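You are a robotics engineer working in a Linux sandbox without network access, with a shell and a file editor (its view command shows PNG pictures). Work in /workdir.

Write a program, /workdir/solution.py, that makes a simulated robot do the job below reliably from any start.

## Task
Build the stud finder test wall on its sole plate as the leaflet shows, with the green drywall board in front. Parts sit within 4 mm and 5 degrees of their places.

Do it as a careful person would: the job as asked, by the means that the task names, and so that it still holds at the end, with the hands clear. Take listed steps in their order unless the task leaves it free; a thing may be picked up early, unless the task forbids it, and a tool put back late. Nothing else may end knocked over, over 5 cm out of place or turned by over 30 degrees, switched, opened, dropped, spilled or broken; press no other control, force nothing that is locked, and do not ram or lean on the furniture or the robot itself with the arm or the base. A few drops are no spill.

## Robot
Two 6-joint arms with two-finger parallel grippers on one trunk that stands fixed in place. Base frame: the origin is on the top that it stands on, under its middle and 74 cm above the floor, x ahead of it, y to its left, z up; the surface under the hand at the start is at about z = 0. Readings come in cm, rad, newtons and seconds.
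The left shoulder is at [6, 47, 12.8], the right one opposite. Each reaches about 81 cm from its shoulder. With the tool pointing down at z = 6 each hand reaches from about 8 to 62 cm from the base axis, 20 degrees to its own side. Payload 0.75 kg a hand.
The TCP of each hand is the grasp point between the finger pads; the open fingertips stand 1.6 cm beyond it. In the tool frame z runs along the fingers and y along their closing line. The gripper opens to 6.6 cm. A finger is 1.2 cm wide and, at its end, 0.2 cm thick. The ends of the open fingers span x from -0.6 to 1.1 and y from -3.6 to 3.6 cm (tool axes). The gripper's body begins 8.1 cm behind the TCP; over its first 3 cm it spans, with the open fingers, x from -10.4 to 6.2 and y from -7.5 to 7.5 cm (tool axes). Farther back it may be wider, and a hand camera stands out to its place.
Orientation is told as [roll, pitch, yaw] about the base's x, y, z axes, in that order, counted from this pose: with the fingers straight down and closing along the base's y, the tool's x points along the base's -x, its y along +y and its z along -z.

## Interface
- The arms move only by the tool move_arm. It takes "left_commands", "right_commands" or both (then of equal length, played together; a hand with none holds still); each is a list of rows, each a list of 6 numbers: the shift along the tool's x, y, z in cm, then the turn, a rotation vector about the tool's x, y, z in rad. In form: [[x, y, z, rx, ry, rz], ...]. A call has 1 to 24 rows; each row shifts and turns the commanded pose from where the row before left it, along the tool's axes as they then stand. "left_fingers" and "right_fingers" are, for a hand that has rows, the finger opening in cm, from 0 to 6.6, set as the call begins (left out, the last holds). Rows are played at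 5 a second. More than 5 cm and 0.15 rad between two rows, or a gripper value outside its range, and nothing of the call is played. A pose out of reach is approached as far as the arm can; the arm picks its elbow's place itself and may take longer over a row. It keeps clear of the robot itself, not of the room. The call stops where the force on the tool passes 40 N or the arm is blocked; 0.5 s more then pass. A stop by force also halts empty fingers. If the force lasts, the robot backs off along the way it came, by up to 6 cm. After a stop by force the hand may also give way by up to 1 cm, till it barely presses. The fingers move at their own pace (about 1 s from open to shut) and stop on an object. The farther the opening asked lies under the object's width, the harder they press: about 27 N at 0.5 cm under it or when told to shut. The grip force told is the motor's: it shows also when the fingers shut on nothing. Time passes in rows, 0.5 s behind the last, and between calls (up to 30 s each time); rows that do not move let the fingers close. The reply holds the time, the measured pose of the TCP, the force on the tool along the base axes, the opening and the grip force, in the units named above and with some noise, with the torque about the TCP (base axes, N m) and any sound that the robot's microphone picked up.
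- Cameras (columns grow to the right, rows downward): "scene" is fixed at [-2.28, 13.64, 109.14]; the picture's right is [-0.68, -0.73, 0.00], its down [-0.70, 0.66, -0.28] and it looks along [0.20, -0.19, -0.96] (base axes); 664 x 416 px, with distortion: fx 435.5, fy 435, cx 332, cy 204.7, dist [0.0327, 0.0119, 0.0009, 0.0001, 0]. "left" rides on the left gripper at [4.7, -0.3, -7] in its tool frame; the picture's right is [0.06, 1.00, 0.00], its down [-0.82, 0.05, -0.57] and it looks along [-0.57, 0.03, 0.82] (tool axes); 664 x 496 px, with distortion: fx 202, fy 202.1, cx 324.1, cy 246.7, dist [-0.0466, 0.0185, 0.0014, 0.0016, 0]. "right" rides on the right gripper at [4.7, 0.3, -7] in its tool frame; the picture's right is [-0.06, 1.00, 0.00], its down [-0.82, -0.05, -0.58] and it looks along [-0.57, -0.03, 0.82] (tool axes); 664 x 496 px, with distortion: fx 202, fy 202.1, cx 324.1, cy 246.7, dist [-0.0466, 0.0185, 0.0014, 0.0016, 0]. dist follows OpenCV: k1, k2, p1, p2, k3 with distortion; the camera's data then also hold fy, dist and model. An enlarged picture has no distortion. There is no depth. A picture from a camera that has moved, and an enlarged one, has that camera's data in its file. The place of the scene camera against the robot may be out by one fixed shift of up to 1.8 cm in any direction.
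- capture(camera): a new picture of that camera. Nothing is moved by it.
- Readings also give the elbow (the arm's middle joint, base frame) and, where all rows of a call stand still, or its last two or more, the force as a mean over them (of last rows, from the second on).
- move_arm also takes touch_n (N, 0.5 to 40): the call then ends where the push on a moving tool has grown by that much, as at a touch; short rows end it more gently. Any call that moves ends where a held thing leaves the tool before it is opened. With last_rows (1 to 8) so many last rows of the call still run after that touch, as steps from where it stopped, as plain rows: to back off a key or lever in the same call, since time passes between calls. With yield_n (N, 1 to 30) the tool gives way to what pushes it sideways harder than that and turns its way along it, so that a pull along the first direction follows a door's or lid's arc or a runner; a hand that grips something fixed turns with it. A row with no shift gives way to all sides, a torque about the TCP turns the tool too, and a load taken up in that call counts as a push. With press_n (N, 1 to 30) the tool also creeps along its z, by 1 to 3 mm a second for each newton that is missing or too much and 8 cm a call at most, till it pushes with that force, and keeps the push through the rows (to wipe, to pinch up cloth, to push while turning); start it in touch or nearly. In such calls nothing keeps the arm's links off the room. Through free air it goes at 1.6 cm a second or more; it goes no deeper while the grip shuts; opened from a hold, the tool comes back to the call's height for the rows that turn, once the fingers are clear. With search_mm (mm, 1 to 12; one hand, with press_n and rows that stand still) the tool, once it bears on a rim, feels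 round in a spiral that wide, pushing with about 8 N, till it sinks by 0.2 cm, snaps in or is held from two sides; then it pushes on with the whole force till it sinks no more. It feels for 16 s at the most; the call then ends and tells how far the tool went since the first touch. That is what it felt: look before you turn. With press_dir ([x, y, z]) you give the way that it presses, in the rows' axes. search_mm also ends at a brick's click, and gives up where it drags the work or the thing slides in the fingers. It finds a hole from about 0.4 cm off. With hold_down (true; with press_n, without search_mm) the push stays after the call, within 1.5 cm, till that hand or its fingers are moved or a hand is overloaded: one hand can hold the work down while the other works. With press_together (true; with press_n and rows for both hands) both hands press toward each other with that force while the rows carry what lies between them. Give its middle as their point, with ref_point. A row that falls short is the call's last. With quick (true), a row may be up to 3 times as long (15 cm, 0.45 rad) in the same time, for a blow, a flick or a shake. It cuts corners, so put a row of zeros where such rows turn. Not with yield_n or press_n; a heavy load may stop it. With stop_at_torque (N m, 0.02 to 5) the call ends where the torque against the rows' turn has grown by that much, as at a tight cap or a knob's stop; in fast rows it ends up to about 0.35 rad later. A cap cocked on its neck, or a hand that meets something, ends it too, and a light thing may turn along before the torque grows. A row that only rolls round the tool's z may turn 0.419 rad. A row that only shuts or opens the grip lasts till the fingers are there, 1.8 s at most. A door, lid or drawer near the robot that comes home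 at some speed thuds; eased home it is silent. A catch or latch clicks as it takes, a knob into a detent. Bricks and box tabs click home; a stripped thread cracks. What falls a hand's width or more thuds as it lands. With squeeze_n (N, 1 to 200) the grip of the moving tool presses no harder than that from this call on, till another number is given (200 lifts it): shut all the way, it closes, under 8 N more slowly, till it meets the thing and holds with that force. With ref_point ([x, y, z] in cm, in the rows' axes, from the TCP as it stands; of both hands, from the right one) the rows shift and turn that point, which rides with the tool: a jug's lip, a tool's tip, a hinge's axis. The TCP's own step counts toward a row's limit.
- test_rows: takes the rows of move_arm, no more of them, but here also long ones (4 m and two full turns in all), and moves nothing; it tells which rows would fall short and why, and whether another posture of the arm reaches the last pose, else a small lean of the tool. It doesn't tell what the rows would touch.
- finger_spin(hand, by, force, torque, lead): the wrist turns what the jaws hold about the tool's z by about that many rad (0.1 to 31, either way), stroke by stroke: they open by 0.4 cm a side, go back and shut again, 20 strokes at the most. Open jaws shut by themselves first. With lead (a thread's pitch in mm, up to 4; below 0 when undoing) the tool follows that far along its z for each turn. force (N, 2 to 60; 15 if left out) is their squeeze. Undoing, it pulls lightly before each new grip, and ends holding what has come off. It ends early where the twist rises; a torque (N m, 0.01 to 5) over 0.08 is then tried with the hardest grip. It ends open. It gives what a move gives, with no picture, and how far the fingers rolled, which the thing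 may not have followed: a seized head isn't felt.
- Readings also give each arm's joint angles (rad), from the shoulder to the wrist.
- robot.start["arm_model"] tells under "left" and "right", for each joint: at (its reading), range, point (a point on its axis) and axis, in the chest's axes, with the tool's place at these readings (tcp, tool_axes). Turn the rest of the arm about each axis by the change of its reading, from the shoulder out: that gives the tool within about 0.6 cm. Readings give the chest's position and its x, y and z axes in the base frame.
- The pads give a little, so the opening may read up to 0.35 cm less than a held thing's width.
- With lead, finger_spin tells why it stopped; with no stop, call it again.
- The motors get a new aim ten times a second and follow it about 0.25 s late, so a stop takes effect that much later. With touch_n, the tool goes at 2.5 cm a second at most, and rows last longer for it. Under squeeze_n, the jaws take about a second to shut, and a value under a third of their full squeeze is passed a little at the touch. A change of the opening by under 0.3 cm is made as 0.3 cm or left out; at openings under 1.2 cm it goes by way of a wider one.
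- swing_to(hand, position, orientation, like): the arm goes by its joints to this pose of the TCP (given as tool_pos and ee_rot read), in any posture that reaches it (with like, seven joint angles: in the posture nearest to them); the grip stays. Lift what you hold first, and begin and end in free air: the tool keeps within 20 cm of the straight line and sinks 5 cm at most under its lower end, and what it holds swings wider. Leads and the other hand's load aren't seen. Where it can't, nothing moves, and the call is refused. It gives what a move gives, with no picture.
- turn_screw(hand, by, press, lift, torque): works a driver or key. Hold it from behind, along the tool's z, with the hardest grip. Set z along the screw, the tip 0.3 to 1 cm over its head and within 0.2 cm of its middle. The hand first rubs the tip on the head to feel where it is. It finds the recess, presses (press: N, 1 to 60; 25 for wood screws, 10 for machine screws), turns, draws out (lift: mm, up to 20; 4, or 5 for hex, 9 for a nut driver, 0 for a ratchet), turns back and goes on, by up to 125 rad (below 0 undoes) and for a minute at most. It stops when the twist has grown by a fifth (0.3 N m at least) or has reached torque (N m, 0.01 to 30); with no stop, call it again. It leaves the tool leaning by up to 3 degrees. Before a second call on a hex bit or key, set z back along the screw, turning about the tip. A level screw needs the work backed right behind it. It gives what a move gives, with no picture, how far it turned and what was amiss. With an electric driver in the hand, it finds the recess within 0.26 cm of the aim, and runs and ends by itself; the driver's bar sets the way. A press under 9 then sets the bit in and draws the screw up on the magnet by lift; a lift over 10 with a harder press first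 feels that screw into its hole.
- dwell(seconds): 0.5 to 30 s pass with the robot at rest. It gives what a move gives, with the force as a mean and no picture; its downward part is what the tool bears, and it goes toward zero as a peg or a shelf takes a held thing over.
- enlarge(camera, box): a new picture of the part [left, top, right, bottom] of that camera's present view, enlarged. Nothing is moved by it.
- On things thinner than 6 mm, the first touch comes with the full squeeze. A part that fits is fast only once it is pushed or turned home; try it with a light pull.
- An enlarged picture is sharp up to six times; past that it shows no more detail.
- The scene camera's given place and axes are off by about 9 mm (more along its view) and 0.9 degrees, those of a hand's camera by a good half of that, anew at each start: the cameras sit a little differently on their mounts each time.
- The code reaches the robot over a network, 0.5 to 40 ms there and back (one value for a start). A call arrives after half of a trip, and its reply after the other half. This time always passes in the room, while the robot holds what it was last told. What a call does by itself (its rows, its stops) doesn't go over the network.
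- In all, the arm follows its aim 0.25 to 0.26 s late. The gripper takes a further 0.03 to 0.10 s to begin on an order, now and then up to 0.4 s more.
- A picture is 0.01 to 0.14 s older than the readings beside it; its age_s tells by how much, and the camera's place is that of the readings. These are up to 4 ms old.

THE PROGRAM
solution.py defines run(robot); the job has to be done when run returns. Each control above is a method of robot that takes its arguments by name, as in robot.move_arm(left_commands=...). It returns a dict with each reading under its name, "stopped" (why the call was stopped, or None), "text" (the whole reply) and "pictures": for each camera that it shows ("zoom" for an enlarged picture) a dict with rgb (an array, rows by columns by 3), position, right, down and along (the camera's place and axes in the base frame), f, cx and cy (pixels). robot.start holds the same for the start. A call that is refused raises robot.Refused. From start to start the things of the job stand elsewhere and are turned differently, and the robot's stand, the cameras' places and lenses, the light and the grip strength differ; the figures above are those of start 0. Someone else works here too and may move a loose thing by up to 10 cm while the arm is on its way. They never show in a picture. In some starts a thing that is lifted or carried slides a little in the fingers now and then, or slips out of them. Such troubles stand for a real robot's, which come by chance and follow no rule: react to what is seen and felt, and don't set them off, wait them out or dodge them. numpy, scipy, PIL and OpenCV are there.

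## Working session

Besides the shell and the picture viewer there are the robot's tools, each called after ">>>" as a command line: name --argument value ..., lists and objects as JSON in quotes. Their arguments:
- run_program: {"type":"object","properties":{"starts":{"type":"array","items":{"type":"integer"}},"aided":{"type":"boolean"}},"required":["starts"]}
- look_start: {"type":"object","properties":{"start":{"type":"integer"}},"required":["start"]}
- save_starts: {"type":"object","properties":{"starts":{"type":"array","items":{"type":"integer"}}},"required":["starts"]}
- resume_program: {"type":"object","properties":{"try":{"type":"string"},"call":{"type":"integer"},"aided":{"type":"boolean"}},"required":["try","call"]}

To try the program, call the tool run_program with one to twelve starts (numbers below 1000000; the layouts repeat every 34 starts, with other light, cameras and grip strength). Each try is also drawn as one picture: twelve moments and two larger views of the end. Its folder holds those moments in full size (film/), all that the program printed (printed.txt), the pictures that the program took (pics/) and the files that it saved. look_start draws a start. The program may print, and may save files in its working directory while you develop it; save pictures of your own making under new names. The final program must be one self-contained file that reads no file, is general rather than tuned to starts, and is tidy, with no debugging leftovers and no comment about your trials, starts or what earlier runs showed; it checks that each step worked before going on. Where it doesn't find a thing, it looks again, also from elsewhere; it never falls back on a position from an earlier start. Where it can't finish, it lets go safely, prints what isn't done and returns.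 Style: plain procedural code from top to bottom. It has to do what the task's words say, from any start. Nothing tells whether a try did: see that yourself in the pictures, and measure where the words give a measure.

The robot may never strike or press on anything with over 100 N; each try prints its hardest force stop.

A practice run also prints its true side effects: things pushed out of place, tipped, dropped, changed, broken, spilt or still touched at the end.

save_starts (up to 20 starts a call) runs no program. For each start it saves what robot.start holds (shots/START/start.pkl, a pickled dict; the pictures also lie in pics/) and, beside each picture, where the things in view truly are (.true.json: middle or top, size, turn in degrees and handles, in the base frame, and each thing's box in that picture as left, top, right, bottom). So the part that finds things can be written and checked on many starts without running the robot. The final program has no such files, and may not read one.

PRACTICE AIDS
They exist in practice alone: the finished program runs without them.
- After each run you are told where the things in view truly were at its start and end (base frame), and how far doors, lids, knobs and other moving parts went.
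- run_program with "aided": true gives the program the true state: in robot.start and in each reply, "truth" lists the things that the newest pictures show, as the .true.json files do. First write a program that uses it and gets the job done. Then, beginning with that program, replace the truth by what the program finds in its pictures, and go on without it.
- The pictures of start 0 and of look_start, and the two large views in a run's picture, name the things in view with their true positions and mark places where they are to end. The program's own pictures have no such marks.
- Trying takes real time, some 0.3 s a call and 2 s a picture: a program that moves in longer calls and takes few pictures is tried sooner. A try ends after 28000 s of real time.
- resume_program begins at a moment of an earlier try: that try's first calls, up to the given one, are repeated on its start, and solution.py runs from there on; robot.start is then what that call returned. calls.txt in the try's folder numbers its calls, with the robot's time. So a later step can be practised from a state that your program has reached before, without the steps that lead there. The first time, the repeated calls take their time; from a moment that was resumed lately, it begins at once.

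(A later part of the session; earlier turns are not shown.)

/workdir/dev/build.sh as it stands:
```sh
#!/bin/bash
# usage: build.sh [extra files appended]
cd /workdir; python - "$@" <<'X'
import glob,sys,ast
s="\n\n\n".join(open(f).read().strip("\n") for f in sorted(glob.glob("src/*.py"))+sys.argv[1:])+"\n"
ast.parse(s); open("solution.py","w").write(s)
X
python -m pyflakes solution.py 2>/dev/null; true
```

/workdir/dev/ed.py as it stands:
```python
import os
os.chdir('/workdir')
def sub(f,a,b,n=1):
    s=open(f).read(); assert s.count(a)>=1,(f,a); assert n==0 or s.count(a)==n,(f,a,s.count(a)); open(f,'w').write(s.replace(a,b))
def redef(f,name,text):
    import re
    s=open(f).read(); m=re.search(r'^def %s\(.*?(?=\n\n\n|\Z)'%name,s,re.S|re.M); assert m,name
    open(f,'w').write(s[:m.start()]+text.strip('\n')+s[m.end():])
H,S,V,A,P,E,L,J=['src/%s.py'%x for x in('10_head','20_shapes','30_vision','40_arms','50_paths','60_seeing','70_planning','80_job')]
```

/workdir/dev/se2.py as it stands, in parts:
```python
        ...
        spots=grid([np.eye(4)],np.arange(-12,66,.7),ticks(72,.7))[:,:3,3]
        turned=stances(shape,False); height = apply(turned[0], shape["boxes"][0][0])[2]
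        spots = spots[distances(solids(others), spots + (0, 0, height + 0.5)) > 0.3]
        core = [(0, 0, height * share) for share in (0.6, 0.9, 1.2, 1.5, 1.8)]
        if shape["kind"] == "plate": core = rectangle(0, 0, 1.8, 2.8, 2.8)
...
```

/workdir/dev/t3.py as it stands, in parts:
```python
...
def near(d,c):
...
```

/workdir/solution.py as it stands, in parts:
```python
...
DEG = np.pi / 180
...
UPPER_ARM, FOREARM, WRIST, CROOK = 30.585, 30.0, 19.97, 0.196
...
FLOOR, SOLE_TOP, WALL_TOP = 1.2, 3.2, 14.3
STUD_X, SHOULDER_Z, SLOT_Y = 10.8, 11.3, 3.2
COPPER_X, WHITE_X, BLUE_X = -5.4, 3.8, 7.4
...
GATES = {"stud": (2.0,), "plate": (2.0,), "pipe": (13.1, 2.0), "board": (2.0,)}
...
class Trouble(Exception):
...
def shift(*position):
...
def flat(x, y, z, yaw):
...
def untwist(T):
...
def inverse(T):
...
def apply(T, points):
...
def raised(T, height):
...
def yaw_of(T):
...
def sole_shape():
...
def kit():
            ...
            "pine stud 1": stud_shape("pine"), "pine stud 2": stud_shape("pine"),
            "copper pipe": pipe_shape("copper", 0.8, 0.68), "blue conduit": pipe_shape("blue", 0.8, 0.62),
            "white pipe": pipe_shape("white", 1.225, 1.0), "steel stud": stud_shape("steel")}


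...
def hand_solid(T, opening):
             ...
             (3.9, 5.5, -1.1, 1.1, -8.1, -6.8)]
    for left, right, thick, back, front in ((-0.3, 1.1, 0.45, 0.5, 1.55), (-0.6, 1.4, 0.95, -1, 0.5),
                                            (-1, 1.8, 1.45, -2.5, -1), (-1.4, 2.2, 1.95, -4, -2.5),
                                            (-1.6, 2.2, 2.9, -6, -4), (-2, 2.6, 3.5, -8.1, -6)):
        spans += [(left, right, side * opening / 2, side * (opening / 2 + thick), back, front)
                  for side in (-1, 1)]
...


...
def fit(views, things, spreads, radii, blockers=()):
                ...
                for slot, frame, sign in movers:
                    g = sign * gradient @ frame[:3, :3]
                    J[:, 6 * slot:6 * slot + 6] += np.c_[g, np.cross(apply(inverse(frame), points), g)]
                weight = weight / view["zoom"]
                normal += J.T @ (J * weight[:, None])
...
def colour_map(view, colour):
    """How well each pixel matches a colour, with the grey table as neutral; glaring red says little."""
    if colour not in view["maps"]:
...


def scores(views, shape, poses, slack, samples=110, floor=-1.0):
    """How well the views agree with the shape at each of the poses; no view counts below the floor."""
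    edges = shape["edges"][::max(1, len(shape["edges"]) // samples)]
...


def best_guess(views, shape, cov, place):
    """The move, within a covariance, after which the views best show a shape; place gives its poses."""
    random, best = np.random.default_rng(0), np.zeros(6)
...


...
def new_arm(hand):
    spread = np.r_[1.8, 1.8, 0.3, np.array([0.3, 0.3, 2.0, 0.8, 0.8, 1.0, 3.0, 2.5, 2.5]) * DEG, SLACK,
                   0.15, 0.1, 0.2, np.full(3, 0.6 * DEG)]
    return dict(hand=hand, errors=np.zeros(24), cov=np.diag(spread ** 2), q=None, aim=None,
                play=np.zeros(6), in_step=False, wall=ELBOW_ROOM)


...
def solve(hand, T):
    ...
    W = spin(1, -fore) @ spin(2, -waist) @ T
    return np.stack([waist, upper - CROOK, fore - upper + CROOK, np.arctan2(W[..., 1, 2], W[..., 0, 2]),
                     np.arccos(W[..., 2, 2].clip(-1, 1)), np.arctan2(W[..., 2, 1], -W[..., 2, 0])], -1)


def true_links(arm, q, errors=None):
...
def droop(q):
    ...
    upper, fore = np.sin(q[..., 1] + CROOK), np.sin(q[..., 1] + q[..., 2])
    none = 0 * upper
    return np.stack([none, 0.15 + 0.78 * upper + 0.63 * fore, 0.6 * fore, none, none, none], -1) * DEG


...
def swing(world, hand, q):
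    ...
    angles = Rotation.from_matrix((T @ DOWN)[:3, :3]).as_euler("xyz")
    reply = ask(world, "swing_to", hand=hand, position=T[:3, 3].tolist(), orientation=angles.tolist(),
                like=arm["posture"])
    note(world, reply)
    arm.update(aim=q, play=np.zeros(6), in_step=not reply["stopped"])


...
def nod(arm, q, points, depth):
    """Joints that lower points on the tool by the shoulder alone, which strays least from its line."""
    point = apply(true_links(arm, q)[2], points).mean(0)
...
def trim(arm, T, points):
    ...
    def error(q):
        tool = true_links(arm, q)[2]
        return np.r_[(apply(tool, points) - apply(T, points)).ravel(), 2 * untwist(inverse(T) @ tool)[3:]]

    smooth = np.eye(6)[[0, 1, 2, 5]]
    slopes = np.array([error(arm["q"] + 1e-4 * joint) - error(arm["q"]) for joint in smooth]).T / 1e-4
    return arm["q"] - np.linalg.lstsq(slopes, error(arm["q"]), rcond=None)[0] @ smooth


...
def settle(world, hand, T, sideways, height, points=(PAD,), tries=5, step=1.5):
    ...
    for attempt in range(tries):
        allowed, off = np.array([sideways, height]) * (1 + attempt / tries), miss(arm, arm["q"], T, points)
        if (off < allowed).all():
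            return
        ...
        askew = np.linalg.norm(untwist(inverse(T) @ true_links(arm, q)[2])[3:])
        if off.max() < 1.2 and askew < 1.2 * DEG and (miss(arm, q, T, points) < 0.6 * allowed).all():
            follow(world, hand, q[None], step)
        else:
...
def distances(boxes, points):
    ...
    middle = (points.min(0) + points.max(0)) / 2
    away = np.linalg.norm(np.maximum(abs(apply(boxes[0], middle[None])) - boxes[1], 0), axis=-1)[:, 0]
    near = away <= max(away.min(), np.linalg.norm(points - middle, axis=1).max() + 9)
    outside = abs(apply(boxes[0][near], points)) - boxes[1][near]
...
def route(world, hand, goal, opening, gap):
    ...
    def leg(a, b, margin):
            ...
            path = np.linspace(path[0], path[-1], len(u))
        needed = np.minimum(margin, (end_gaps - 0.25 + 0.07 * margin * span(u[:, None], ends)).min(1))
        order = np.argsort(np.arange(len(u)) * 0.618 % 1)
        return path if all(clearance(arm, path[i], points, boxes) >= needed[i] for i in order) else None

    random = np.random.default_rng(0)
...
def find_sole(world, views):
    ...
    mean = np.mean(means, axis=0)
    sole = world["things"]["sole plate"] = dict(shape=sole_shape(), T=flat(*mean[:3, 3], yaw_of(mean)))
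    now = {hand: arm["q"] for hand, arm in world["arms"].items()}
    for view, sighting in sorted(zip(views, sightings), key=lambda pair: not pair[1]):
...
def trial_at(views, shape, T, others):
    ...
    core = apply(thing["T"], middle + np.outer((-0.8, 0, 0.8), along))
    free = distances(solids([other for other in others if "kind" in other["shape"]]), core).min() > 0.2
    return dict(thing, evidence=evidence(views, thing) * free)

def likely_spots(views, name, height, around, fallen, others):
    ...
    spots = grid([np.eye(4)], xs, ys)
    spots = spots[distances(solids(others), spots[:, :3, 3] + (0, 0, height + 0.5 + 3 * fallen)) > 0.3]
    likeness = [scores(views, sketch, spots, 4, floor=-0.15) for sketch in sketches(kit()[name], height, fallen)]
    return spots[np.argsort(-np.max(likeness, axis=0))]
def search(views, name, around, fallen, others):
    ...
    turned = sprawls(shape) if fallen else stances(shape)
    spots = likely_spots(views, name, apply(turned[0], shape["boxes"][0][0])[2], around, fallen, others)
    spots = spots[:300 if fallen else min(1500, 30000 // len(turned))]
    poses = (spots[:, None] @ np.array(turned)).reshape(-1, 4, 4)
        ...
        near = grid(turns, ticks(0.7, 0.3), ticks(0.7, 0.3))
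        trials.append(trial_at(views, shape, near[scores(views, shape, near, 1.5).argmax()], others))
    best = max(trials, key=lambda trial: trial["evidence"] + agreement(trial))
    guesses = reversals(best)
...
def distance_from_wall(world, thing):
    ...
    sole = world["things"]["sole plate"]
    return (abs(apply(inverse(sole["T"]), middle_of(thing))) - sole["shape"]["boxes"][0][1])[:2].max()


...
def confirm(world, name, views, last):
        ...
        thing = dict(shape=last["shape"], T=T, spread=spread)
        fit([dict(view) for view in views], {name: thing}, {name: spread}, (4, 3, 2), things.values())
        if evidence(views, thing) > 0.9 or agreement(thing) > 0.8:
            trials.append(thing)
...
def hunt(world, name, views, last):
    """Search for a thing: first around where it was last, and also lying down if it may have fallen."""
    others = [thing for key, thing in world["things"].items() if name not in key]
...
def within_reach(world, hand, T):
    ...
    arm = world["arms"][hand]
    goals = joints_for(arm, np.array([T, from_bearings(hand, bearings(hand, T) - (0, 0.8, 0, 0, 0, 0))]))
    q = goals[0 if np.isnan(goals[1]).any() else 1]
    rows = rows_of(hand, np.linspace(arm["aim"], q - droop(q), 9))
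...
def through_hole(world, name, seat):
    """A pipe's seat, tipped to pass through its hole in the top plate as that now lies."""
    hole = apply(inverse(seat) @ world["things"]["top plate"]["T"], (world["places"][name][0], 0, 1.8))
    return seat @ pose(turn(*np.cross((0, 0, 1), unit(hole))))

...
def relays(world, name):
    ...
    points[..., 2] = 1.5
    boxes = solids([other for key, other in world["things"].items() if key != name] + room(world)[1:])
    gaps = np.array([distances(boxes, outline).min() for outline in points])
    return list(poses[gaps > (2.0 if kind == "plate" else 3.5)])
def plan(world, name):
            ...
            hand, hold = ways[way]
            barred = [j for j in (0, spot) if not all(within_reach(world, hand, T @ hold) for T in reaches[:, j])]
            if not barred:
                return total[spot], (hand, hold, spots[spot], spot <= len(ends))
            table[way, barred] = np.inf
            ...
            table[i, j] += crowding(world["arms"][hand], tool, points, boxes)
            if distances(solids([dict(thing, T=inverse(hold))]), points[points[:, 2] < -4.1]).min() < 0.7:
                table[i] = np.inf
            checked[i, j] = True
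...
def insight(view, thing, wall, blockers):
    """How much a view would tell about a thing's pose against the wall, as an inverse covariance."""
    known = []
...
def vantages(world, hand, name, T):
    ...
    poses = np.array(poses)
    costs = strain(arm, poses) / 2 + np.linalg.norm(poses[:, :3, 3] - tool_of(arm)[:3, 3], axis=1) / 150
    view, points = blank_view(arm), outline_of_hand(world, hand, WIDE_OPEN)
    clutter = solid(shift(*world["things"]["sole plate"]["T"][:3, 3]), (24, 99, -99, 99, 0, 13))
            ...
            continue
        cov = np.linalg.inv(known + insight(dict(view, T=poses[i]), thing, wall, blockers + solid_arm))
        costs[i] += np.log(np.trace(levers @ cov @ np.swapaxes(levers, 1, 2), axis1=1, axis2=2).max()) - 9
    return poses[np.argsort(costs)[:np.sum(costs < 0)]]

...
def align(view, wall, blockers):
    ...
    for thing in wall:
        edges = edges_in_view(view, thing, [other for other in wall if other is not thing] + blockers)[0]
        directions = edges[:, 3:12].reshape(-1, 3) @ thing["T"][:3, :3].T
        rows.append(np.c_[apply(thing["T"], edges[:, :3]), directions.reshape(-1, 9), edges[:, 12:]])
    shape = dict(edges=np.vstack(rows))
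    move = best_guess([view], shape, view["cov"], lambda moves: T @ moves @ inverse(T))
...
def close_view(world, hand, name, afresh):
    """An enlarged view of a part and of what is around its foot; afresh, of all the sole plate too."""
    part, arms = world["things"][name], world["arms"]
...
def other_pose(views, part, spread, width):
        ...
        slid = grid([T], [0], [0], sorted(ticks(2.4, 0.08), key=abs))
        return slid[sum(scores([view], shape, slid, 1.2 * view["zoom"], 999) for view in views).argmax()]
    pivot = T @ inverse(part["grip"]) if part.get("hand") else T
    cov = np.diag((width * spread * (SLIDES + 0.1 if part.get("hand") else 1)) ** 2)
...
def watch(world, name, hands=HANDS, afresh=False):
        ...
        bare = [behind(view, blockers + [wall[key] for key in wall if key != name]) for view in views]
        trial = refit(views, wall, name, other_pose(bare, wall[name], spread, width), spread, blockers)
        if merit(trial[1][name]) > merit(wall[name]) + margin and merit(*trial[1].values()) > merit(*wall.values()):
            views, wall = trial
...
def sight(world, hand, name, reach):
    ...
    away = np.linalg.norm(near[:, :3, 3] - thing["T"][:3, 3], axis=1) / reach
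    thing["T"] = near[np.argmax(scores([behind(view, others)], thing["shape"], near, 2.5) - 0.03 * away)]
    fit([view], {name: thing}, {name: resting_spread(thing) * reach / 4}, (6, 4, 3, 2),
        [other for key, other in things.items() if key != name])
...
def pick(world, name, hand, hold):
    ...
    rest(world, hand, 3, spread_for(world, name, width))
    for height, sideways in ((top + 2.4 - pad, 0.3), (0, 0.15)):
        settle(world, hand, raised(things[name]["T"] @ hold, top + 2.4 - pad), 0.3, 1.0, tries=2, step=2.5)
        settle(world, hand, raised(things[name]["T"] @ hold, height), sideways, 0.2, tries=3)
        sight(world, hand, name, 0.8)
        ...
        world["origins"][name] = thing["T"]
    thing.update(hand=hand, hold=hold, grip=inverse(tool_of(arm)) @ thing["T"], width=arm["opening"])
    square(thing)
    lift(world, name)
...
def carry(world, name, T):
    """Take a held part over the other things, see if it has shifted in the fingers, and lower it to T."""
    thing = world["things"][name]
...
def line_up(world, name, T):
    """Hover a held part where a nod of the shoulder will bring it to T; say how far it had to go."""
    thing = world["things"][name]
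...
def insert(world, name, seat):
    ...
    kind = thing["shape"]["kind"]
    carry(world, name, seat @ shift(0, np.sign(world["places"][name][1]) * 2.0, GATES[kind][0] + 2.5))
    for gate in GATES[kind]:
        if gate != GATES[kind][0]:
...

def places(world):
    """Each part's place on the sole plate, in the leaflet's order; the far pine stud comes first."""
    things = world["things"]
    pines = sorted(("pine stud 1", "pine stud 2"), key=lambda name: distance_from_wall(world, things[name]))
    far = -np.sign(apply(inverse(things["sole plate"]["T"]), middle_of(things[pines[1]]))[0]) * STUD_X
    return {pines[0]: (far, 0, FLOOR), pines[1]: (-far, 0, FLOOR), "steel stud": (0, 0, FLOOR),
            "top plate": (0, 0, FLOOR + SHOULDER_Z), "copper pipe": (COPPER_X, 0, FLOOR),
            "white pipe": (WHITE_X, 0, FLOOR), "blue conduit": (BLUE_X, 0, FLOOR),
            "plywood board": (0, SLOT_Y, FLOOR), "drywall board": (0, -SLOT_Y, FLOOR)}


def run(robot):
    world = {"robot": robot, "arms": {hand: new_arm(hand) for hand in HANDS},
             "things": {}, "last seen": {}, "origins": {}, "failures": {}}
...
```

```bash
cd /workdir && cp /tmp/src_prewrap/*.py src/ && python - <<'X'
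import sys; sys.path.insert(0,'dev')
from ed import *
sub(S,'''            "copper pipe": pipe_shape("copper", 0.8, 0.68), "blue conduit": pipe_shape("blue", 0.8, 0.62),
            "white pipe": pipe_shape("white", 1.225, 1.0), "steel stud": stud_shape("steel")}''',
'''            "copper pipe": pipe_shape("copper", 0.8, 0.68),
            "blue conduit": pipe_shape("blue", 0.8, 0.62),
            "white pipe": pipe_shape("white", 1.225, 1.0), "steel stud": stud_shape("steel")}''')
sub(S,'''    for left, right, thick, back, front in ((-0.3, 1.1, 0.45, 0.5, 1.55), (-0.6, 1.4, 0.95, -1, 0.5),
                                            (-1, 1.8, 1.45, -2.5, -1), (-1.4, 2.2, 1.95, -4, -2.5),
                                            (-1.6, 2.2, 2.9, -6, -4), (-2, 2.6, 3.5, -8.1, -6)):
''','''    slices = ((-0.3, 1.1, 0.45, 0.5, 1.55), (-0.6, 1.4, 0.95, -1, 0.5), (-1, 1.8, 1.45, -2.5, -1),
              (-1.4, 2.2, 1.95, -4, -2.5), (-1.6, 2.2, 2.9, -6, -4), (-2, 2.6, 3.5, -8.1, -6))
    for left, right, thick, back, front in slices:
''')
sub(V,'''                    g = sign * gradient @ frame[:3, :3]
                    J[:, 6 * slot:6 * slot + 6] += np.c_[g, np.cross(apply(inverse(frame), points), g)]
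''','''                    g, levers = sign * gradient @ frame[:3, :3], apply(inverse(frame), points)
                    J[:, 6 * slot:6 * slot + 6] += np.c_[g, np.cross(levers, g)]
''')
sub(V,"with the grey table as neutral; glaring red says little.","with the table as grey; glaring red says little.")
sub(V,"How well the views agree with the shape at each of the poses; no view counts below the floor.","How well the views agree with the shape at each pose; no view counts below the floor.")
sub(V,"The move, within a covariance, after which the views best show a shape; place gives its poses.","The move, within cov, after which the views best show a shape; place gives its poses.")
sub(A,'''    spread = np.r_[1.8, 1.8, 0.3, np.array([0.3, 0.3, 2.0, 0.8, 0.8, 1.0, 3.0, 2.5, 2.5]) * DEG, SLACK,
                   0.15, 0.1, 0.2, np.full(3, 0.6 * DEG)]
''','''    base = np.r_[1.8, 1.8, 0.3, np.array([0.3, 0.3, 2.0]) * DEG]
    offsets = np.array([0.8, 0.8, 1.0, 3.0, 2.5, 2.5]) * DEG
    spread = np.r_[base, offsets, SLACK, 0.15, 0.1, 0.2, np.full(3, 0.6 * DEG)]
''')
sub(A,'''    return np.stack([waist, upper - CROOK, fore - upper + CROOK, np.arctan2(W[..., 1, 2], W[..., 0, 2]),
                     np.arccos(W[..., 2, 2].clip(-1, 1)), np.arctan2(W[..., 2, 1], -W[..., 2, 0])], -1)
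''','''    return np.stack([waist, upper - CROOK, fore - upper + CROOK,
                     np.arctan2(W[..., 1, 2], W[..., 0, 2]), np.arccos(W[..., 2, 2].clip(-1, 1)),
                     np.arctan2(W[..., 2, 1], -W[..., 2, 0])], -1)
''')
sub(A,'''    none = 0 * upper
    return np.stack([none, 0.15 + 0.78 * upper + 0.63 * fore, 0.6 * fore, none, none, none], -1) * DEG
''','''    shoulder, elbow, none = 0.15 + 0.78 * upper + 0.63 * fore, 0.6 * fore, 0 * upper
    return np.stack([none, shoulder, elbow, none, none, none], -1) * DEG
''')
sub(A,'''    reply = ask(world, "swing_to", hand=hand, position=T[:3, 3].tolist(), orientation=angles.tolist(),
                like=arm["posture"])
''','''    reply = ask(world, "swing_to", hand=hand, position=T[:3, 3].tolist(),
                orientation=angles.tolist(), like=arm["posture"])
''')
sub(A,'''        return np.r_[(apply(tool, points) - apply(T, points)).ravel(), 2 * untwist(inverse(T) @ tool)[3:]]
''','''        return np.r_[(apply(tool, points) - apply(T, points)).ravel(),
                     2 * untwist(inverse(T) @ tool)[3:]]
''')
sub(A,'''    slopes = np.array([error(arm["q"] + 1e-4 * joint) - error(arm["q"]) for joint in smooth]).T / 1e-4
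    return arm["q"] - np.linalg.lstsq(slopes, error(arm["q"]), rcond=None)[0] @ smooth
''','''    now = error(arm["q"])
    slopes = np.array([error(arm["q"] + 1e-4 * joint) - now for joint in smooth]).T / 1e-4
    return arm["q"] - np.linalg.lstsq(slopes, now, rcond=None)[0] @ smooth
''')
sub(A,'''        allowed, off = np.array([sideways, height]) * (1 + attempt / tries), miss(arm, arm["q"], T, points)
''','''        allowed = np.array([sideways, height]) * (1 + attempt / tries)
        off = miss(arm, arm["q"], T, points)
''')
sub(A,'''        if off.max() < 1.2 and askew < 1.2 * DEG and (miss(arm, q, T, points) < 0.6 * allowed).all():
''','''        enough = (miss(arm, q, T, points) < 0.6 * allowed).all()
        if off.max() < 1.2 and askew < 1.2 * DEG and enough:
''')
sub(A,"Joints that lower points on the tool by the shoulder alone, which strays least from its line.","Joints that lower points on the tool by the shoulder alone, which strays least.")
sub(P,'''    away = np.linalg.norm(np.maximum(abs(apply(boxes[0], middle[None])) - boxes[1], 0), axis=-1)[:, 0]
''','''    beyond = np.maximum(abs(apply(boxes[0], middle[None])) - boxes[1], 0)
    away = np.linalg.norm(beyond, axis=-1)[:, 0]
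''')
sub(P,'''        needed = np.minimum(margin, (end_gaps - 0.25 + 0.07 * margin * span(u[:, None], ends)).min(1))
        order = np.argsort(np.arange(len(u)) * 0.618 % 1)
        return path if all(clearance(arm, path[i], points, boxes) >= needed[i] for i in order) else None
''','''        widening = (end_gaps - 0.25 + 0.07 * margin * span(u[:, None], ends)).min(1)
        needed, order = np.minimum(margin, widening), np.argsort(np.arange(len(u)) * 0.618 % 1)
        clear = all(clearance(arm, path[i], points, boxes) >= needed[i] for i in order)
        return path if clear else None
''')
sub(E,'''    sole = world["things"]["sole plate"] = dict(shape=sole_shape(), T=flat(*mean[:3, 3], yaw_of(mean)))
''','''    sole = dict(shape=sole_shape(), T=flat(*mean[:3, 3], yaw_of(mean)))
    world["things"]["sole plate"] = sole
''')
sub(E,'''    free = distances(solids([other for other in others if "kind" in other["shape"]]), core).min() > 0.2
''','''    parts = solids([other for other in others if "kind" in other["shape"]])
    free = distances(parts, core).min() > 0.2
''')
sub(E,'''    spots = spots[distances(solids(others), spots[:, :3, 3] + (0, 0, height + 0.5 + 3 * fallen)) > 0.3]
''','''    middles = spots[:, :3, 3] + (0, 0, height + 0.5 + 3 * fallen)
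    spots = spots[distances(solids(others), middles) > 0.3]
''')
sub(E,'''    spots = likely_spots(views, name, apply(turned[0], shape["boxes"][0][0])[2], around, fallen, others)
''','''    height = apply(turned[0], shape["boxes"][0][0])[2]
    spots = likely_spots(views, name, height, around, fallen, others)
''')
sub(E,'''        trials.append(trial_at(views, shape, near[scores(views, shape, near, 1.5).argmax()], others))
''','''        start = near[scores(views, shape, near, 1.5).argmax()]
        trials.append(trial_at(views, shape, start, others))
''')
sub(E,'''    return (abs(apply(inverse(sole["T"]), middle_of(thing))) - sole["shape"]["boxes"][0][1])[:2].max()
''','''    middle = apply(inverse(sole["T"]), middle_of(thing))
    return (abs(middle) - sole["shape"]["boxes"][0][1])[:2].max()
''')
sub(E,'''        fit([dict(view) for view in views], {name: thing}, {name: spread}, (4, 3, 2), things.values())
''','''        copies = [dict(view) for view in views]
        fit(copies, {name: thing}, {name: spread}, (4, 3, 2), things.values())
''')
sub(E,"Search for a thing: first around where it was last, and also lying down if it may have fallen.","Search for a thing: first around where it was last, and lying down if it may have fallen.")
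sub(L,'''    goals = joints_for(arm, np.array([T, from_bearings(hand, bearings(hand, T) - (0, 0.8, 0, 0, 0, 0))]))
''','''    nearer = from_bearings(hand, bearings(hand, T) - (0, 0.8, 0, 0, 0, 0))
    goals = joints_for(arm, np.array([T, nearer]))
''')
sub(L,'''    hole = apply(inverse(seat) @ world["things"]["top plate"]["T"], (world["places"][name][0], 0, 1.8))
''','''    plate = inverse(seat) @ world["things"]["top plate"]["T"]
    hole = apply(plate, (world["places"][name][0], 0, 1.8))
''')
sub(L,'''    boxes = solids([other for key, other in world["things"].items() if key != name] + room(world)[1:])
''','''    others = [other for key, other in world["things"].items() if key != name]
    boxes = solids(others + room(world)[1:])
''')
sub(L,'''            barred = [j for j in (0, spot) if not all(within_reach(world, hand, T @ hold) for T in reaches[:, j])]
''','''            barred = [j for j in (0, spot)
                      if not all(within_reach(world, hand, T @ hold) for T in reaches[:, j])]
''')
sub(L,'''            if distances(solids([dict(thing, T=inverse(hold))]), points[points[:, 2] < -4.1]).min() < 0.7:
''','''            palm = points[points[:, 2] < -4.1]
            if distances(solids([dict(thing, T=inverse(hold))]), palm).min() < 0.7:
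''')
sub(L,'''    costs = strain(arm, poses) / 2 + np.linalg.norm(poses[:, :3, 3] - tool_of(arm)[:3, 3], axis=1) / 150
''','''    away = np.linalg.norm(poses[:, :3, 3] - tool_of(arm)[:3, 3], axis=1)
    costs = strain(arm, poses) / 2 + away / 150
''')
sub(L,'''        cov = np.linalg.inv(known + insight(dict(view, T=poses[i]), thing, wall, blockers + solid_arm))
        costs[i] += np.log(np.trace(levers @ cov @ np.swapaxes(levers, 1, 2), axis1=1, axis2=2).max()) - 9
''','''        gained = insight(dict(view, T=poses[i]), thing, wall, blockers + solid_arm)
        doubts = levers @ np.linalg.inv(known + gained) @ np.swapaxes(levers, 1, 2)
        costs[i] += np.log(np.trace(doubts, axis1=1, axis2=2).max()) - 9
''')
sub(L,"How much a view would tell about a thing's pose against the wall, as an inverse covariance.","What a view would tell of a thing's pose against the wall, as an inverse covariance.")
sub(J,'''        edges = edges_in_view(view, thing, [other for other in wall if other is not thing] + blockers)[0]
''','''        others = [other for other in wall if other is not thing] + blockers
        edges = edges_in_view(view, thing, others)[0]
''')
sub(J,'''        rows.append(np.c_[apply(thing["T"], edges[:, :3]), directions.reshape(-1, 9), edges[:, 12:]])
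''','''        points = apply(thing["T"], edges[:, :3])
        rows.append(np.c_[points, directions.reshape(-1, 9), edges[:, 12:]])
''')
sub(J,'''        return slid[sum(scores([view], shape, slid, 1.2 * view["zoom"], 999) for view in views).argmax()]
''','''        total = sum(scores([view], shape, slid, 1.2 * view["zoom"], 999) for view in views)
        return slid[total.argmax()]
''')
sub(J,'''        trial = refit(views, wall, name, other_pose(bare, wall[name], spread, width), spread, blockers)
''','''        guess = other_pose(bare, wall[name], spread, width)
        trial = refit(views, wall, name, guess, spread, blockers)
''')
sub(J,'''    thing["T"] = near[np.argmax(scores([behind(view, others)], thing["shape"], near, 2.5) - 0.03 * away)]
''','''    score = scores([behind(view, others)], thing["shape"], near, 2.5)
    thing["T"] = near[np.argmax(score - 0.03 * away)]
''')
sub(J,'''    for height, sideways in ((top + 2.4 - pad, 0.3), (0, 0.15)):
        settle(world, hand, raised(things[name]["T"] @ hold, top + 2.4 - pad), 0.3, 1.0, tries=2, step=2.5)
''','''    above = top + 2.4 - pad
    for height, sideways in ((above, 0.3), (0, 0.15)):
        settle(world, hand, raised(things[name]["T"] @ hold, above), 0.3, 1.0, tries=2, step=2.5)
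''')
sub(J,'''    thing.update(hand=hand, hold=hold, grip=inverse(tool_of(arm)) @ thing["T"], width=arm["opening"])
''','''    grip = inverse(tool_of(arm)) @ thing["T"]
    thing.update(hand=hand, hold=hold, grip=grip, width=arm["opening"])
''')
sub(J,'''    carry(world, name, seat @ shift(0, np.sign(world["places"][name][1]) * 2.0, GATES[kind][0] + 2.5))
''','''    outward = np.sign(world["places"][name][1])
    carry(world, name, seat @ shift(0, 2.0 * outward, GATES[kind][0] + 2.5))
''')
redef(J,'places','''
def places(world):
    """Each part's place on the sole plate, in the leaflet's order.  The pine stud that stands
    nearer goes first, to the end that lies away from the other one."""
    things = world["things"]
    first, second = sorted(("pine stud 1", "pine stud 2"),
                           key=lambda name: distance_from_wall(world, things[name]))
    end = np.sign(apply(inverse(things["sole plate"]["T"]), middle_of(things[second]))[0]) * STUD_X
    return {first: (-end, 0, FLOOR), second: (end, 0, FLOOR), "steel stud": (0, 0, FLOOR),
            "top plate": (0, 0, FLOOR + SHOULDER_Z), "copper pipe": (COPPER_X, 0, FLOOR),
            "white pipe": (WHITE_X, 0, FLOOR), "blue conduit": (BLUE_X, 0, FLOOR),
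            "plywood board": (0, SLOT_Y, FLOOR), "drywall board": (0, -SLOT_Y, FLOOR)}
''')
sub(J,"An enlarged view of a part and of what is around its foot; afresh, of all the sole plate too.","An enlarged view of a part and what is around its foot; afresh, of the sole plate too.")
sub(J,"Take a held part over the other things, see if it has shifted in the fingers, and lower it to T.","Take a held part over the other things, see if it has slid in the grip, and lower it to T.")
sub(J,"Hover a held part where a nod of the shoulder will bring it to T; say how far it had to go.","Hover a held part where a nod of the shoulder will bring it to T; say how far it went.")
X
python dev/wrap.py; grep -n '.\{101,\}' src/*.py; dev/build.sh; python dev/lint.py; grep -n -B1 -E '^ +for .* in .*[\]\)]$' solution.py | grep -v '^--' | tail -40 | cut -d: -f2- | cut -c1-110 | head -0; cd dev; python mk1.py 8 & python mk3.py 114 1; wait
```

```text
nodoc ['sole_shape', 'stud_shape', 'plate_shape', 'pipe_shape', 'board_shape', 'leaflet_shape', 'new_arm']
2049 lines; >100: 0 >110: 0
The wall is built.
8 calls 245 rows 2418 19s
114 S 12 pine stud 2@[15. 32.] l0 l0 l0 l12 l28 l44 r52 r44 r36 ok 21s
```

```bash
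cd /workdir && cp -r src bak/src_024 && dev/build.sh dev/debug.py
```

```text
(no output)
```

>>> run_program --starts '[59,60,49,51,53,54]'

```text
start 59: the program ran to its end; ended at 939 s after 550 calls; force stops 0; side effects: none; picture: runs/024_start59/film.png
truly, at the start (base frame, cm): pine stud middle [25.3, 29.0, 6.7], turned -14.0 degrees; steel stud middle [46.4, 36.6, 6.7], turned -97.0 degrees; pine stud middle [40.5, 25.3, 6.7], turned 55.0 degrees; top plate middle [10.5, 26.2, 0.9], turned -115.0 degrees; copper pipe middle [25.0, -19.7, 8.5], turned -128.0 degrees; white pipe middle [21.1, -24.8, 8.5], turned -128.0 degrees; blue conduit middle [17.1, -30.0, 8.5], turned -128.0 degrees; drywall board middle [38.3, -23.0, 7.3], turned -92.0 degrees; plywood board middle [44.3, -23.2, 7.3], turned -92.0 degrees; board stand middle [41.3, -23.1, 1.3], turned -92.0 degrees; pipe block middle [21.1, -24.8, 1.5], turned -128.0 degrees; test wall leaflet middle [60.7, 6.2, 13.3], turned -88.0 degrees; sanding block middle [67.0, -23.0, 1.5], turned -98.0 degrees
truly, at the end (base frame, cm): pine stud middle [31.0, 17.8, 7.9], turned -90.0 degrees; steel stud middle [31.0, 7.0, 7.9], turned -90.0 degrees; pine stud middle [31.0, -3.8, 7.9], turned 90.0 degrees; top plate middle [31.1, 7.0, 13.4], turned -90.0 degrees; copper pipe middle [30.9, 12.5, 9.1], turned -140.0 degrees; white pipe middle [31.2, 3.3, 9.1], turned -116.0 degrees; blue conduit middle [31.0, -0.4, 9.1], turned -134.0 degrees; drywall board middle [27.8, 6.9, 7.7], turned -90.0 degrees; plywood board middle [34.3, 6.9, 7.7], turned -90.0 degrees; pipe block middle [21.0, -24.8, 1.5], turned -128.0 degrees; board stand middle [41.0, -23.1, 1.3], turned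 -92.0 degrees
The wall is built.

start 60: the program ran to its end; ended at 1074 s after 629 calls; force stops 0; side effects: none; picture: runs/024_start60/film.png
truly, at the start (base frame, cm): pine stud middle [16.2, 16.0, 6.7], turned -29.0 degrees; steel stud middle [22.6, 33.8, 6.7], turned -54.0 degrees; pine stud middle [22.9, 18.2, 6.7], turned -111.0 degrees; top plate middle [1.1, 21.1, 0.9], turned -119.0 degrees; copper pipe middle [8.1, -18.6, 8.5], turned -69.0 degrees; white pipe middle [10.4, -24.6, 8.5], turned -69.0 degrees; blue conduit middle [12.8, -30.7, 8.5], turned -69.0 degrees; drywall board middle [27.6, -34.8, 7.3], turned -80.0 degrees; plywood board middle [33.6, -33.7, 7.3], turned -80.0 degrees; test wall leaflet middle [43.8, 4.7, 13.3], turned -101.0 degrees; board stand middle [30.6, -34.3, 1.3], turned -80.0 degrees; sanding block middle [57.0, -33.0, 1.5], turned -98.0 degrees; parts bin middle [53.0, -59.0, 6.3], turned -86.0 degrees; pipe block middle [10.4, -24.6, 1.5], turned -69.0 degrees
truly, at the end (base frame, cm): pine stud middle [21.0, -13.8, 7.9], turned -90.0 degrees; steel stud middle [21.0, -3.0, 7.9], turned -90.0 degrees; pine stud middle [21.0, 7.8, 7.9], turned -90.0 degrees; top plate middle [21.0, -3.0, 13.4], turned -90.0 degrees; copper pipe middle [20.9, 2.4, 9.1], turned -79.0 degrees; white pipe middle [20.9, -6.8, 9.1], turned -81.0 degrees; blue conduit middle [20.9, -10.4, 9.1], turned -54.0 degrees; drywall board middle [17.8, -2.9, 7.7], turned -90.0 degrees; plywood board middle [24.2, -3.1, 7.7], turned -90.0 degrees; board stand middle [30.3, -34.3, 1.3], turned -80.0 degrees; pipe block middle [10.4, -24.6, 1.5], turned -69.0 degrees
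Looking again: the top plate is no longer where it was
Looking again: the plywood board is no longer where it was
The wall is built.

start 49: the program ran to its end; ended at 1192 s after 702 calls; force stops 0; side effects: none; picture: runs/024_start49/film.png
truly, at the start (base frame, cm): pine stud middle [22.6, 24.7, 6.7], turned -10.0 degrees; steel stud middle [35.6, 30.0, 6.7], turned 162.0 degrees; pine stud middle [17.9, 16.9, 6.7], turned -39.0 degrees; top plate middle [3.4, 23.3, 0.9], turned 128.0 degrees; copper pipe middle [12.0, -18.7, 8.5], turned -80.0 degrees; white pipe middle [13.1, -25.1, 8.5], turned -80.0 degrees; blue conduit middle [14.3, -31.5, 8.5], turned -80.0 degrees; drywall board middle [36.3, -38.8, 7.3], turned -117.0 degrees; plywood board middle [41.6, -41.5, 7.3], turned -117.0 degrees; test wall leaflet middle [54.9, 2.4, 13.3], turned -103.0 degrees; board stand middle [39.0, -40.2, 1.3], turned -117.0 degrees; pipe block middle [13.1, -25.1, 1.5], turned -80.0 degrees
truly, at the end (base frame, cm): pine stud middle [26.0, 2.8, 7.9], turned -90.0 degrees; steel stud middle [26.0, -8.0, 7.9], turned 90.0 degrees; pine stud middle [26.0, -18.8, 7.9], turned 90.0 degrees; top plate middle [26.0, -8.0, 13.4], turned -90.0 degrees; copper pipe middle [25.9, -2.7, 9.1], turned -95.0 degrees; white pipe middle [25.9, -11.8, 9.1], turned -80.0 degrees; blue conduit middle [25.9, -15.5, 9.1], turned -71.0 degrees; drywall board middle [22.8, -8.1, 7.7], turned -90.0 degrees; plywood board middle [29.2, -8.0, 7.7], turned -90.0 degrees; board stand middle [39.0, -40.2, 1.3], turned -118.0 degrees; pipe block middle [13.1, -25.2, 1.5], turned -80.0 degrees
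Looking again: the plywood board slipped out of the fingers
The wall is built.

start 51: the program ran to its end; ended at 950 s after 573 calls; force stops 0; side effects: none; picture: runs/024_start51/film.png
truly, at the start (base frame, cm): pine stud middle [33.4, 34.5, 6.7], turned -79.0 degrees; steel stud middle [22.6, 41.4, 6.7], turned -115.0 degrees; pine stud middle [25.2, 19.9, 6.7], turned -55.0 degrees; top plate middle [8.8, 28.9, 0.9], turned -152.0 degrees; copper pipe middle [9.4, -20.0, 8.5], turned -57.0 degrees; white pipe middle [13.0, -25.4, 8.5], turned -57.0 degrees; blue conduit middle [16.5, -30.9, 8.5], turned -57.0 degrees; drywall board middle [35.5, -23.0, 7.3], turned -122.0 degrees; plywood board middle [40.6, -26.2, 7.3], turned -122.0 degrees; board stand middle [38.1, -24.6, 1.3], turned -122.0 degrees; parts bin middle [63.0, -54.0, 6.3], turned -86.0 degrees; test wall leaflet middle [60.0, 3.8, 13.3], turned -91.0 degrees; sanding block middle [67.0, -28.0, 1.5], turned -98.0 degrees; pipe block middle [13.0, -25.4, 1.5], turned -57.0 degrees
truly, at the end (base frame, cm): pine stud middle [31.0, 12.8, 7.9], turned -90.0 degrees; steel stud middle [31.0, 2.0, 7.9], turned 90.0 degrees; pine stud middle [31.0, -8.8, 7.9], turned -90.0 degrees; top plate middle [31.0, 2.0, 13.4], turned -90.0 degrees; copper pipe middle [31.1, 7.4, 9.1], turned -42.0 degrees; white pipe middle [30.9, -1.9, 9.1], turned -71.0 degrees; blue conduit middle [30.9, -5.5, 9.1], turned -49.0 degrees; drywall board middle [27.8, 1.9, 7.7], turned -90.0 degrees; plywood board middle [34.2, 2.1, 7.7], turned -90.0 degrees; pipe block middle [13.0, -25.6, 1.5], turned -56.0 degrees; board stand middle [38.0, -24.5, 1.3], turned -122.0 degrees
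The wall is built.

start 53: the program ran to its end; ended at 959 s after 575 calls; force stops 0; side effects: none; picture: runs/024_start53/film.png
truly, at the start (base frame, cm): pine stud middle [33.7, 29.3, 6.7], turned -87.0 degrees; steel stud middle [39.9, 25.5, 6.7], turned 57.0 degrees; pine stud middle [30.4, 18.7, 6.7], turned -94.0 degrees; top plate middle [20.0, 26.9, 0.9], turned -78.0 degrees; copper pipe middle [15.2, -17.4, 8.5], turned -93.0 degrees; white pipe middle [14.9, -23.9, 8.5], turned -93.0 degrees; blue conduit middle [14.5, -30.4, 8.5], turned -93.0 degrees; drywall board middle [35.3, -40.1, 7.3], turned -59.0 degrees; plywood board middle [40.5, -37.1, 7.3], turned -59.0 degrees; test wall leaflet middle [57.0, 2.1, 13.3], turned -84.0 degrees; board stand middle [37.9, -38.6, 1.3], turned -59.0 degrees; pipe block middle [14.9, -23.9, 1.5], turned -93.0 degrees; sanding block middle [67.0, -33.0, 1.5], turned -98.0 degrees; parts bin middle [63.0, -59.0, 6.3], turned -86.0 degrees
truly, at the end (base frame, cm): pine stud middle [31.0, 7.8, 7.9], turned -90.0 degrees; steel stud middle [31.0, -3.0, 7.9], turned 90.0 degrees; pine stud middle [31.0, -13.8, 7.9], turned 90.0 degrees; top plate middle [31.1, -3.0, 13.4], turned -90.0 degrees; copper pipe middle [31.0, 2.3, 9.1], turned -119.0 degrees; white pipe middle [30.9, -6.9, 9.1], turned -114.0 degrees; blue conduit middle [31.0, -10.3, 9.1], turned -77.0 degrees; drywall board middle [27.8, -3.0, 7.7], turned -90.0 degrees; plywood board middle [34.2, -2.9, 7.7], turned -90.0 degrees; board stand middle [37.8, -38.6, 1.3], turned -60.0 degrees; pipe block middle [14.9, -23.9, 1.5], turned -93.0 degrees
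The wall is built.

start 54: the program ran to its end; ended at 906 s after 532 calls; force stops 0; side effects: none; picture: runs/024_start54/film.png
truly, at the start (base frame, cm): pine stud middle [38.6, 27.0, 6.7], turned -86.0 degrees; steel stud middle [35.0, 33.0, 6.7], turned -176.0 degrees; pine stud middle [24.9, 20.7, 6.7], turned -112.0 degrees; top plate middle [8.9, 20.4, 0.9], turned 86.0 degrees; copper pipe middle [17.9, -14.9, 8.5], turned -89.0 degrees; white pipe middle [18.0, -21.4, 8.5], turned -89.0 degrees; blue conduit middle [18.1, -27.9, 8.5], turned -89.0 degrees; drywall board middle [36.0, -31.6, 7.3], turned -91.0 degrees; plywood board middle [42.0, -31.7, 7.3], turned -91.0 degrees; pipe block middle [18.0, -21.4, 1.5], turned -89.0 degrees; board stand middle [39.0, -31.7, 1.3], turned -91.0 degrees; test wall leaflet middle [54.0, 15.8, 13.3], turned -91.0 degrees
truly, at the end (base frame, cm): pine stud middle [31.0, 7.8, 7.9], turned -90.0 degrees; steel stud middle [31.0, -3.0, 7.9], turned 90.0 degrees; pine stud middle [31.0, -13.8, 7.9], turned -90.0 degrees; top plate middle [31.0, -3.0, 13.4], turned -90.0 degrees; copper pipe middle [31.0, 2.5, 9.1], turned -97.0 degrees; white pipe middle [30.9, -6.9, 9.1], turned -94.0 degrees; blue conduit middle [30.9, -10.3, 9.1], turned -78.0 degrees; drywall board middle [27.8, -3.0, 7.7], turned -90.0 degrees; plywood board middle [34.2, -3.1, 7.7], turned -90.0 degrees; board stand middle [38.7, -31.7, 1.3], turned -91.0 degrees; pipe block middle [18.0, -21.4, 1.5], turned -89.0 degrees
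The wall is built.
```

```bash
cd /workdir; python dev/sm.py 024 | cut -c1-620; grep -n -B4 -A3 "plywood board is no longer" runs/024_start60/log.txt | cut -c1-200 | head -16; grep -B3 -A6 "plywood board slipped" runs/024_start49/log.txt | cut -c1-190 | head -16
```

```text
024_start49 STOCK10 | 36:p1 r36 d1 ok | 83:p2 l0 d4 ok | 137:steel l20 d5 ok | 193:top l20 d1 ok | 238:copper r20 d1 d1 ok | 319:white r10 d1 d1 ok | 395:blue r10 d1 d1 ok | 477:plywood r0 <490 STOPPED move_arm stopped in row 9 (right hand): the held thing left th> !490 play:the plywood board slipped out of the fingers! STOCK3 | 518:plywood r0 d9 | 595:plywood r0 d5 ok | 663:drywall r0 d1 ok <702 END t=1710>
024_start51 STOCK10 | 34:p1 l28 d2 ok | 86:p2 l0 d1 ok | 130:steel l12 d1 ok | 177:top l20 d1 ok | 224:copper r36 d1 d2 ok | 300:white r20 d1 d1 ok | 370:blue r20 d1 d4 ok | 472:plywood r20 d1 ok | 526:drywall r10 d1 ok <573 END t=1437>
024_start53 STOCK10 | 36:p1 l36 d1 ok | 100:p2 l0 d1 ok | 140:steel l20 d1 ok | 193:top l20 d1 ok | 239:copper r28 d1 d1 ok | 307:white r20 d1 d2 ok | 382:blue r10 d1 d1 ok | 463:plywood r10 d1 ok | 516:drywall r0 d5 ok <575 END t=1413>
024_start54 STOCK10 | 36:p1 l36 d1 ok | 86:p2 l0 d1 ok | 131:steel l20 d1 ok | 178:top l12 d1 ok | 224:copper r28 d1 d1 ok | 317:white r20 d1 d1 ok | 380:blue r10 d1 d1 ok | 443:plywood r10 d1 ok | 489:drywall r0 d1 ok <532 END t=1371>
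024_start59 STOCK10 | 34:p2 l20 d1 ok | 91:p1 l0 d1 ok | 129:steel l0 d1 ok | 180:top l0 d1 ok | 222:copper l52 d1 d1 ok | 296:white r28 d1 d1 ok | 371:blue r28 d1 d1 ok | 443:plywood r28 d1 ok | 502:drywall r20 d1 ok <550 END t=1420>
024_start60 STOCK10 | 36:p2 l28 d1 ok | 88:p1 l0 d1 ok | 135:steel l10 d1 ok | 184:top l10 !189 sight:the top plate is no longer where it was! STOCK7 | 217:top l10 d1 ok | 264:copper r28 d1 d1 ok | 341:white r10 d1 d1 ok | 433:blue r10 d1 d1 ok | 498:plywood r0 !505 sight:the plywood board is no longer where it was! STOCK3 | 533:plywood r0 d1 ok | 581:drywall r0 d1 ok <629 END t=1570>
170-[494 p144] SEATED blue conduit foot [ 0.01 -0.01  0.  ] lean [ 0.01 -0.37] 
171-[498 p144] CHOOSE plywood board right lean 0 pad [ 0.   0.  12.2] to [23.91 -3.13  1.2 ] True t=1266
172-[500 p145]  sight moved [-0.03  1.66 -0.29] m 42/89 
173-[502 p146]  sight moved [-0.21 -0.58  0.05] m 43/92 
174:[505 p147] TROUBLE in sight the plywood board is no longer where it was
175:[505 p147] TROUBLE in pick the plywood board is no longer where it was
176-[529 p157] STOCK {'leaflet': (43.6, 4.5, 1.1, 0.0), 'drywall board': (27.3, -34.9, 7.3, 0.0), 'plywood board': (33.3, -33.9, 7.3, 1.4)}
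177-[533 p157] CHOOSE plywood board right lean 0 pad [ 0.   0.  12.2] to [23.91 -3.13  1.2 ] True t=1363
178-[535 p158]  sight moved [ 0.04 -0.04  0.06] m 98/122 
[484 p139]  sight moved [-0.05  0.01  0.  ] m 73/86 
[486 p140]  sight moved [-0.06 -0.    0.02] m 66/84 
[490 p140] STOPPED move_arm stopped in row 9 (right hand): the held thing left the tool; the commanded pose is now the measured one
[490 p140] TROUBLE in play the plywood board slipped out of the fingers
[490 p140] TROUBLE in pick the plywood board slipped out of the fingers
[514 p150] STOCK {'leaflet': (55.7, 2.5, 1.1, 0.0), 'drywall board': (37.4, -38.9, 7.3, 0.0), 'plywood board': (44.0, -40.9, 7.3, 1.5)}
[518 p150] CHOOSE plywood board right lean 0 pad [ 0.   0.  12.2] to [29.92 -8.23  1.2 ] True t=1319
[521 p151]  sight moved [ 0.02 -0.11  0.01] m 105/106 
[523 p152]  sight moved [ 0.09 -0.04 -0.04] m 119/131 
[526 p153]  sight moved [-0.08  0.05  0.02] m 67/86 
[530 p154]  sight moved [ 0.33  0.11 -0.22] m 81/82 
```

```bash
cd /workdir && cat dev/rs.py; grep "STOCK" runs/024_start60/log.txt | cut -c1-260 | head -2; ls runs/024_start60/snap | grep -E "^0(49|50)"; awk -F'[][ ]' '$2>=530 && $2<=600' runs/024_start49/log.txt | grep -v "steer" | cut -c1-150 | awk 'NR<=8 || NR>=38' | head -34
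```

```text
import lib
from lib import *
def resight(f):
    w,ex=load_snap(f); hand,name,reach=ex; V=[]; f0=lib.fit; T0=w['things'][name]['T']
    def fit(views,things,*a): f0(views,things,*a); V.append((views[0],things[name]))
    lib.fit=fit
    try: lib.sight(w,*ex)
    except Trouble as e: print(e)
    lib.fit=f0; v,t=V[-1]; print(name,t['matched'],t['seen'],'view moved',untwist(inverse(v['prior'])@v['T'])*[1,1,1,57,57,57],'thing',untwist(inverse(T0)@t['T'])*[1,1,1,57,57,57],'sd',np.sqrt(np.diag(v['cov']))*[1,1,1,57,57,57])
    return w,v,t,name
if __name__=='__main__':
    ims=[]
    for a in sys.argv[1:]:
        d,c=a.split(':'); w,v,t,n=resight(glob.glob('/workdir/runs/%s/snap/%04d_sight.pkl'%(d,int(c)))[0])
        ims.append(overlay(v,[t],1.5,blockers=[o for k,o in w['things'].items() if k!=n]))
    cv2.imwrite('/tmp/m1.png',mont(ims,2,.8))
[32 p12] STOCK {'leaflet': (43.6, 4.6, 1.1, 2.0), 'top plate': (0.8, 21.0, 0.9, 2.4), 'drywall board': (27.3, -34.8, 7.3, 2.1), 'plywood board': (34.2, -33.6, 7.3, 0.9), 'pine stud 1': (22.7, 18.1, 5.7, 2.8), 'pine stud 2': (15.9, 15.9, 5.7, 2.7), 'copper pipe
[213 p66] STOCK {'leaflet': (43.7, 4.5, 1.1, 0.0), 'drywall board': (27.3, -34.9, 7.3, 0.0), 'plywood board': (34.1, -33.7, 7.3, 0.0), 'copper pipe': (7.9, -18.7, 8.5, 0.0), 'blue conduit': (12.4, -30.8, 8.5, 0.0), 'white pipe': (10.3, -25.0, 8.5, 0.0), 'top p
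0494_part.pkl
0499_sight.pkl
0501_sight.pkl
0504_sight.pkl
0508_stock.pkl
[530 p154]  sight moved [ 0.33  0.11 -0.22] m 81/82 
[535 p154] PICK opening 0.88
[539 p155]  watch*1 foot [-0.29  2.19 11.32] lean [0.45 0.  ] yaw -0.2 m 67/68 sole 40/54 dgrip [ 0.08  0.01 -0.13] [-0.   0.5  0.2] 
[543 p155]  post left eye-work [-24.21  11.3   22.64]
[545 p157]  watch*2 foot [0.53 1.77 4.28] lean [-0.99  0.03] yaw -0.0 m 219/281 sole 106/137 dgrip [-0.16 -0.01  0.17] [ 0.1 -0.7  0.1] 
[548 p159]  watch 2 foot [ 0.09 -0.06  3.  ] lean [-0.4  -0.12] yaw 0.1 m 238/281 sole 133/139 dgrip [ 0.01  0.01 -0.01] [-0.2  0.1  0. ] 
[552 p161]  watch 2 foot [-0.05  0.09  2.5 ] lean [ 0.53 -0.44] yaw -0.0 m 204/281 sole 131/137 dgrip [ 0.01 -0.   -0.01] [-0.1 -0.   0.1] 
[553 p161]  dip 1.35 (1) foot [-0.43 -0.03  1.79] lean [ 0.54 -0.1 ] yaw 0.0 Fz 5
```

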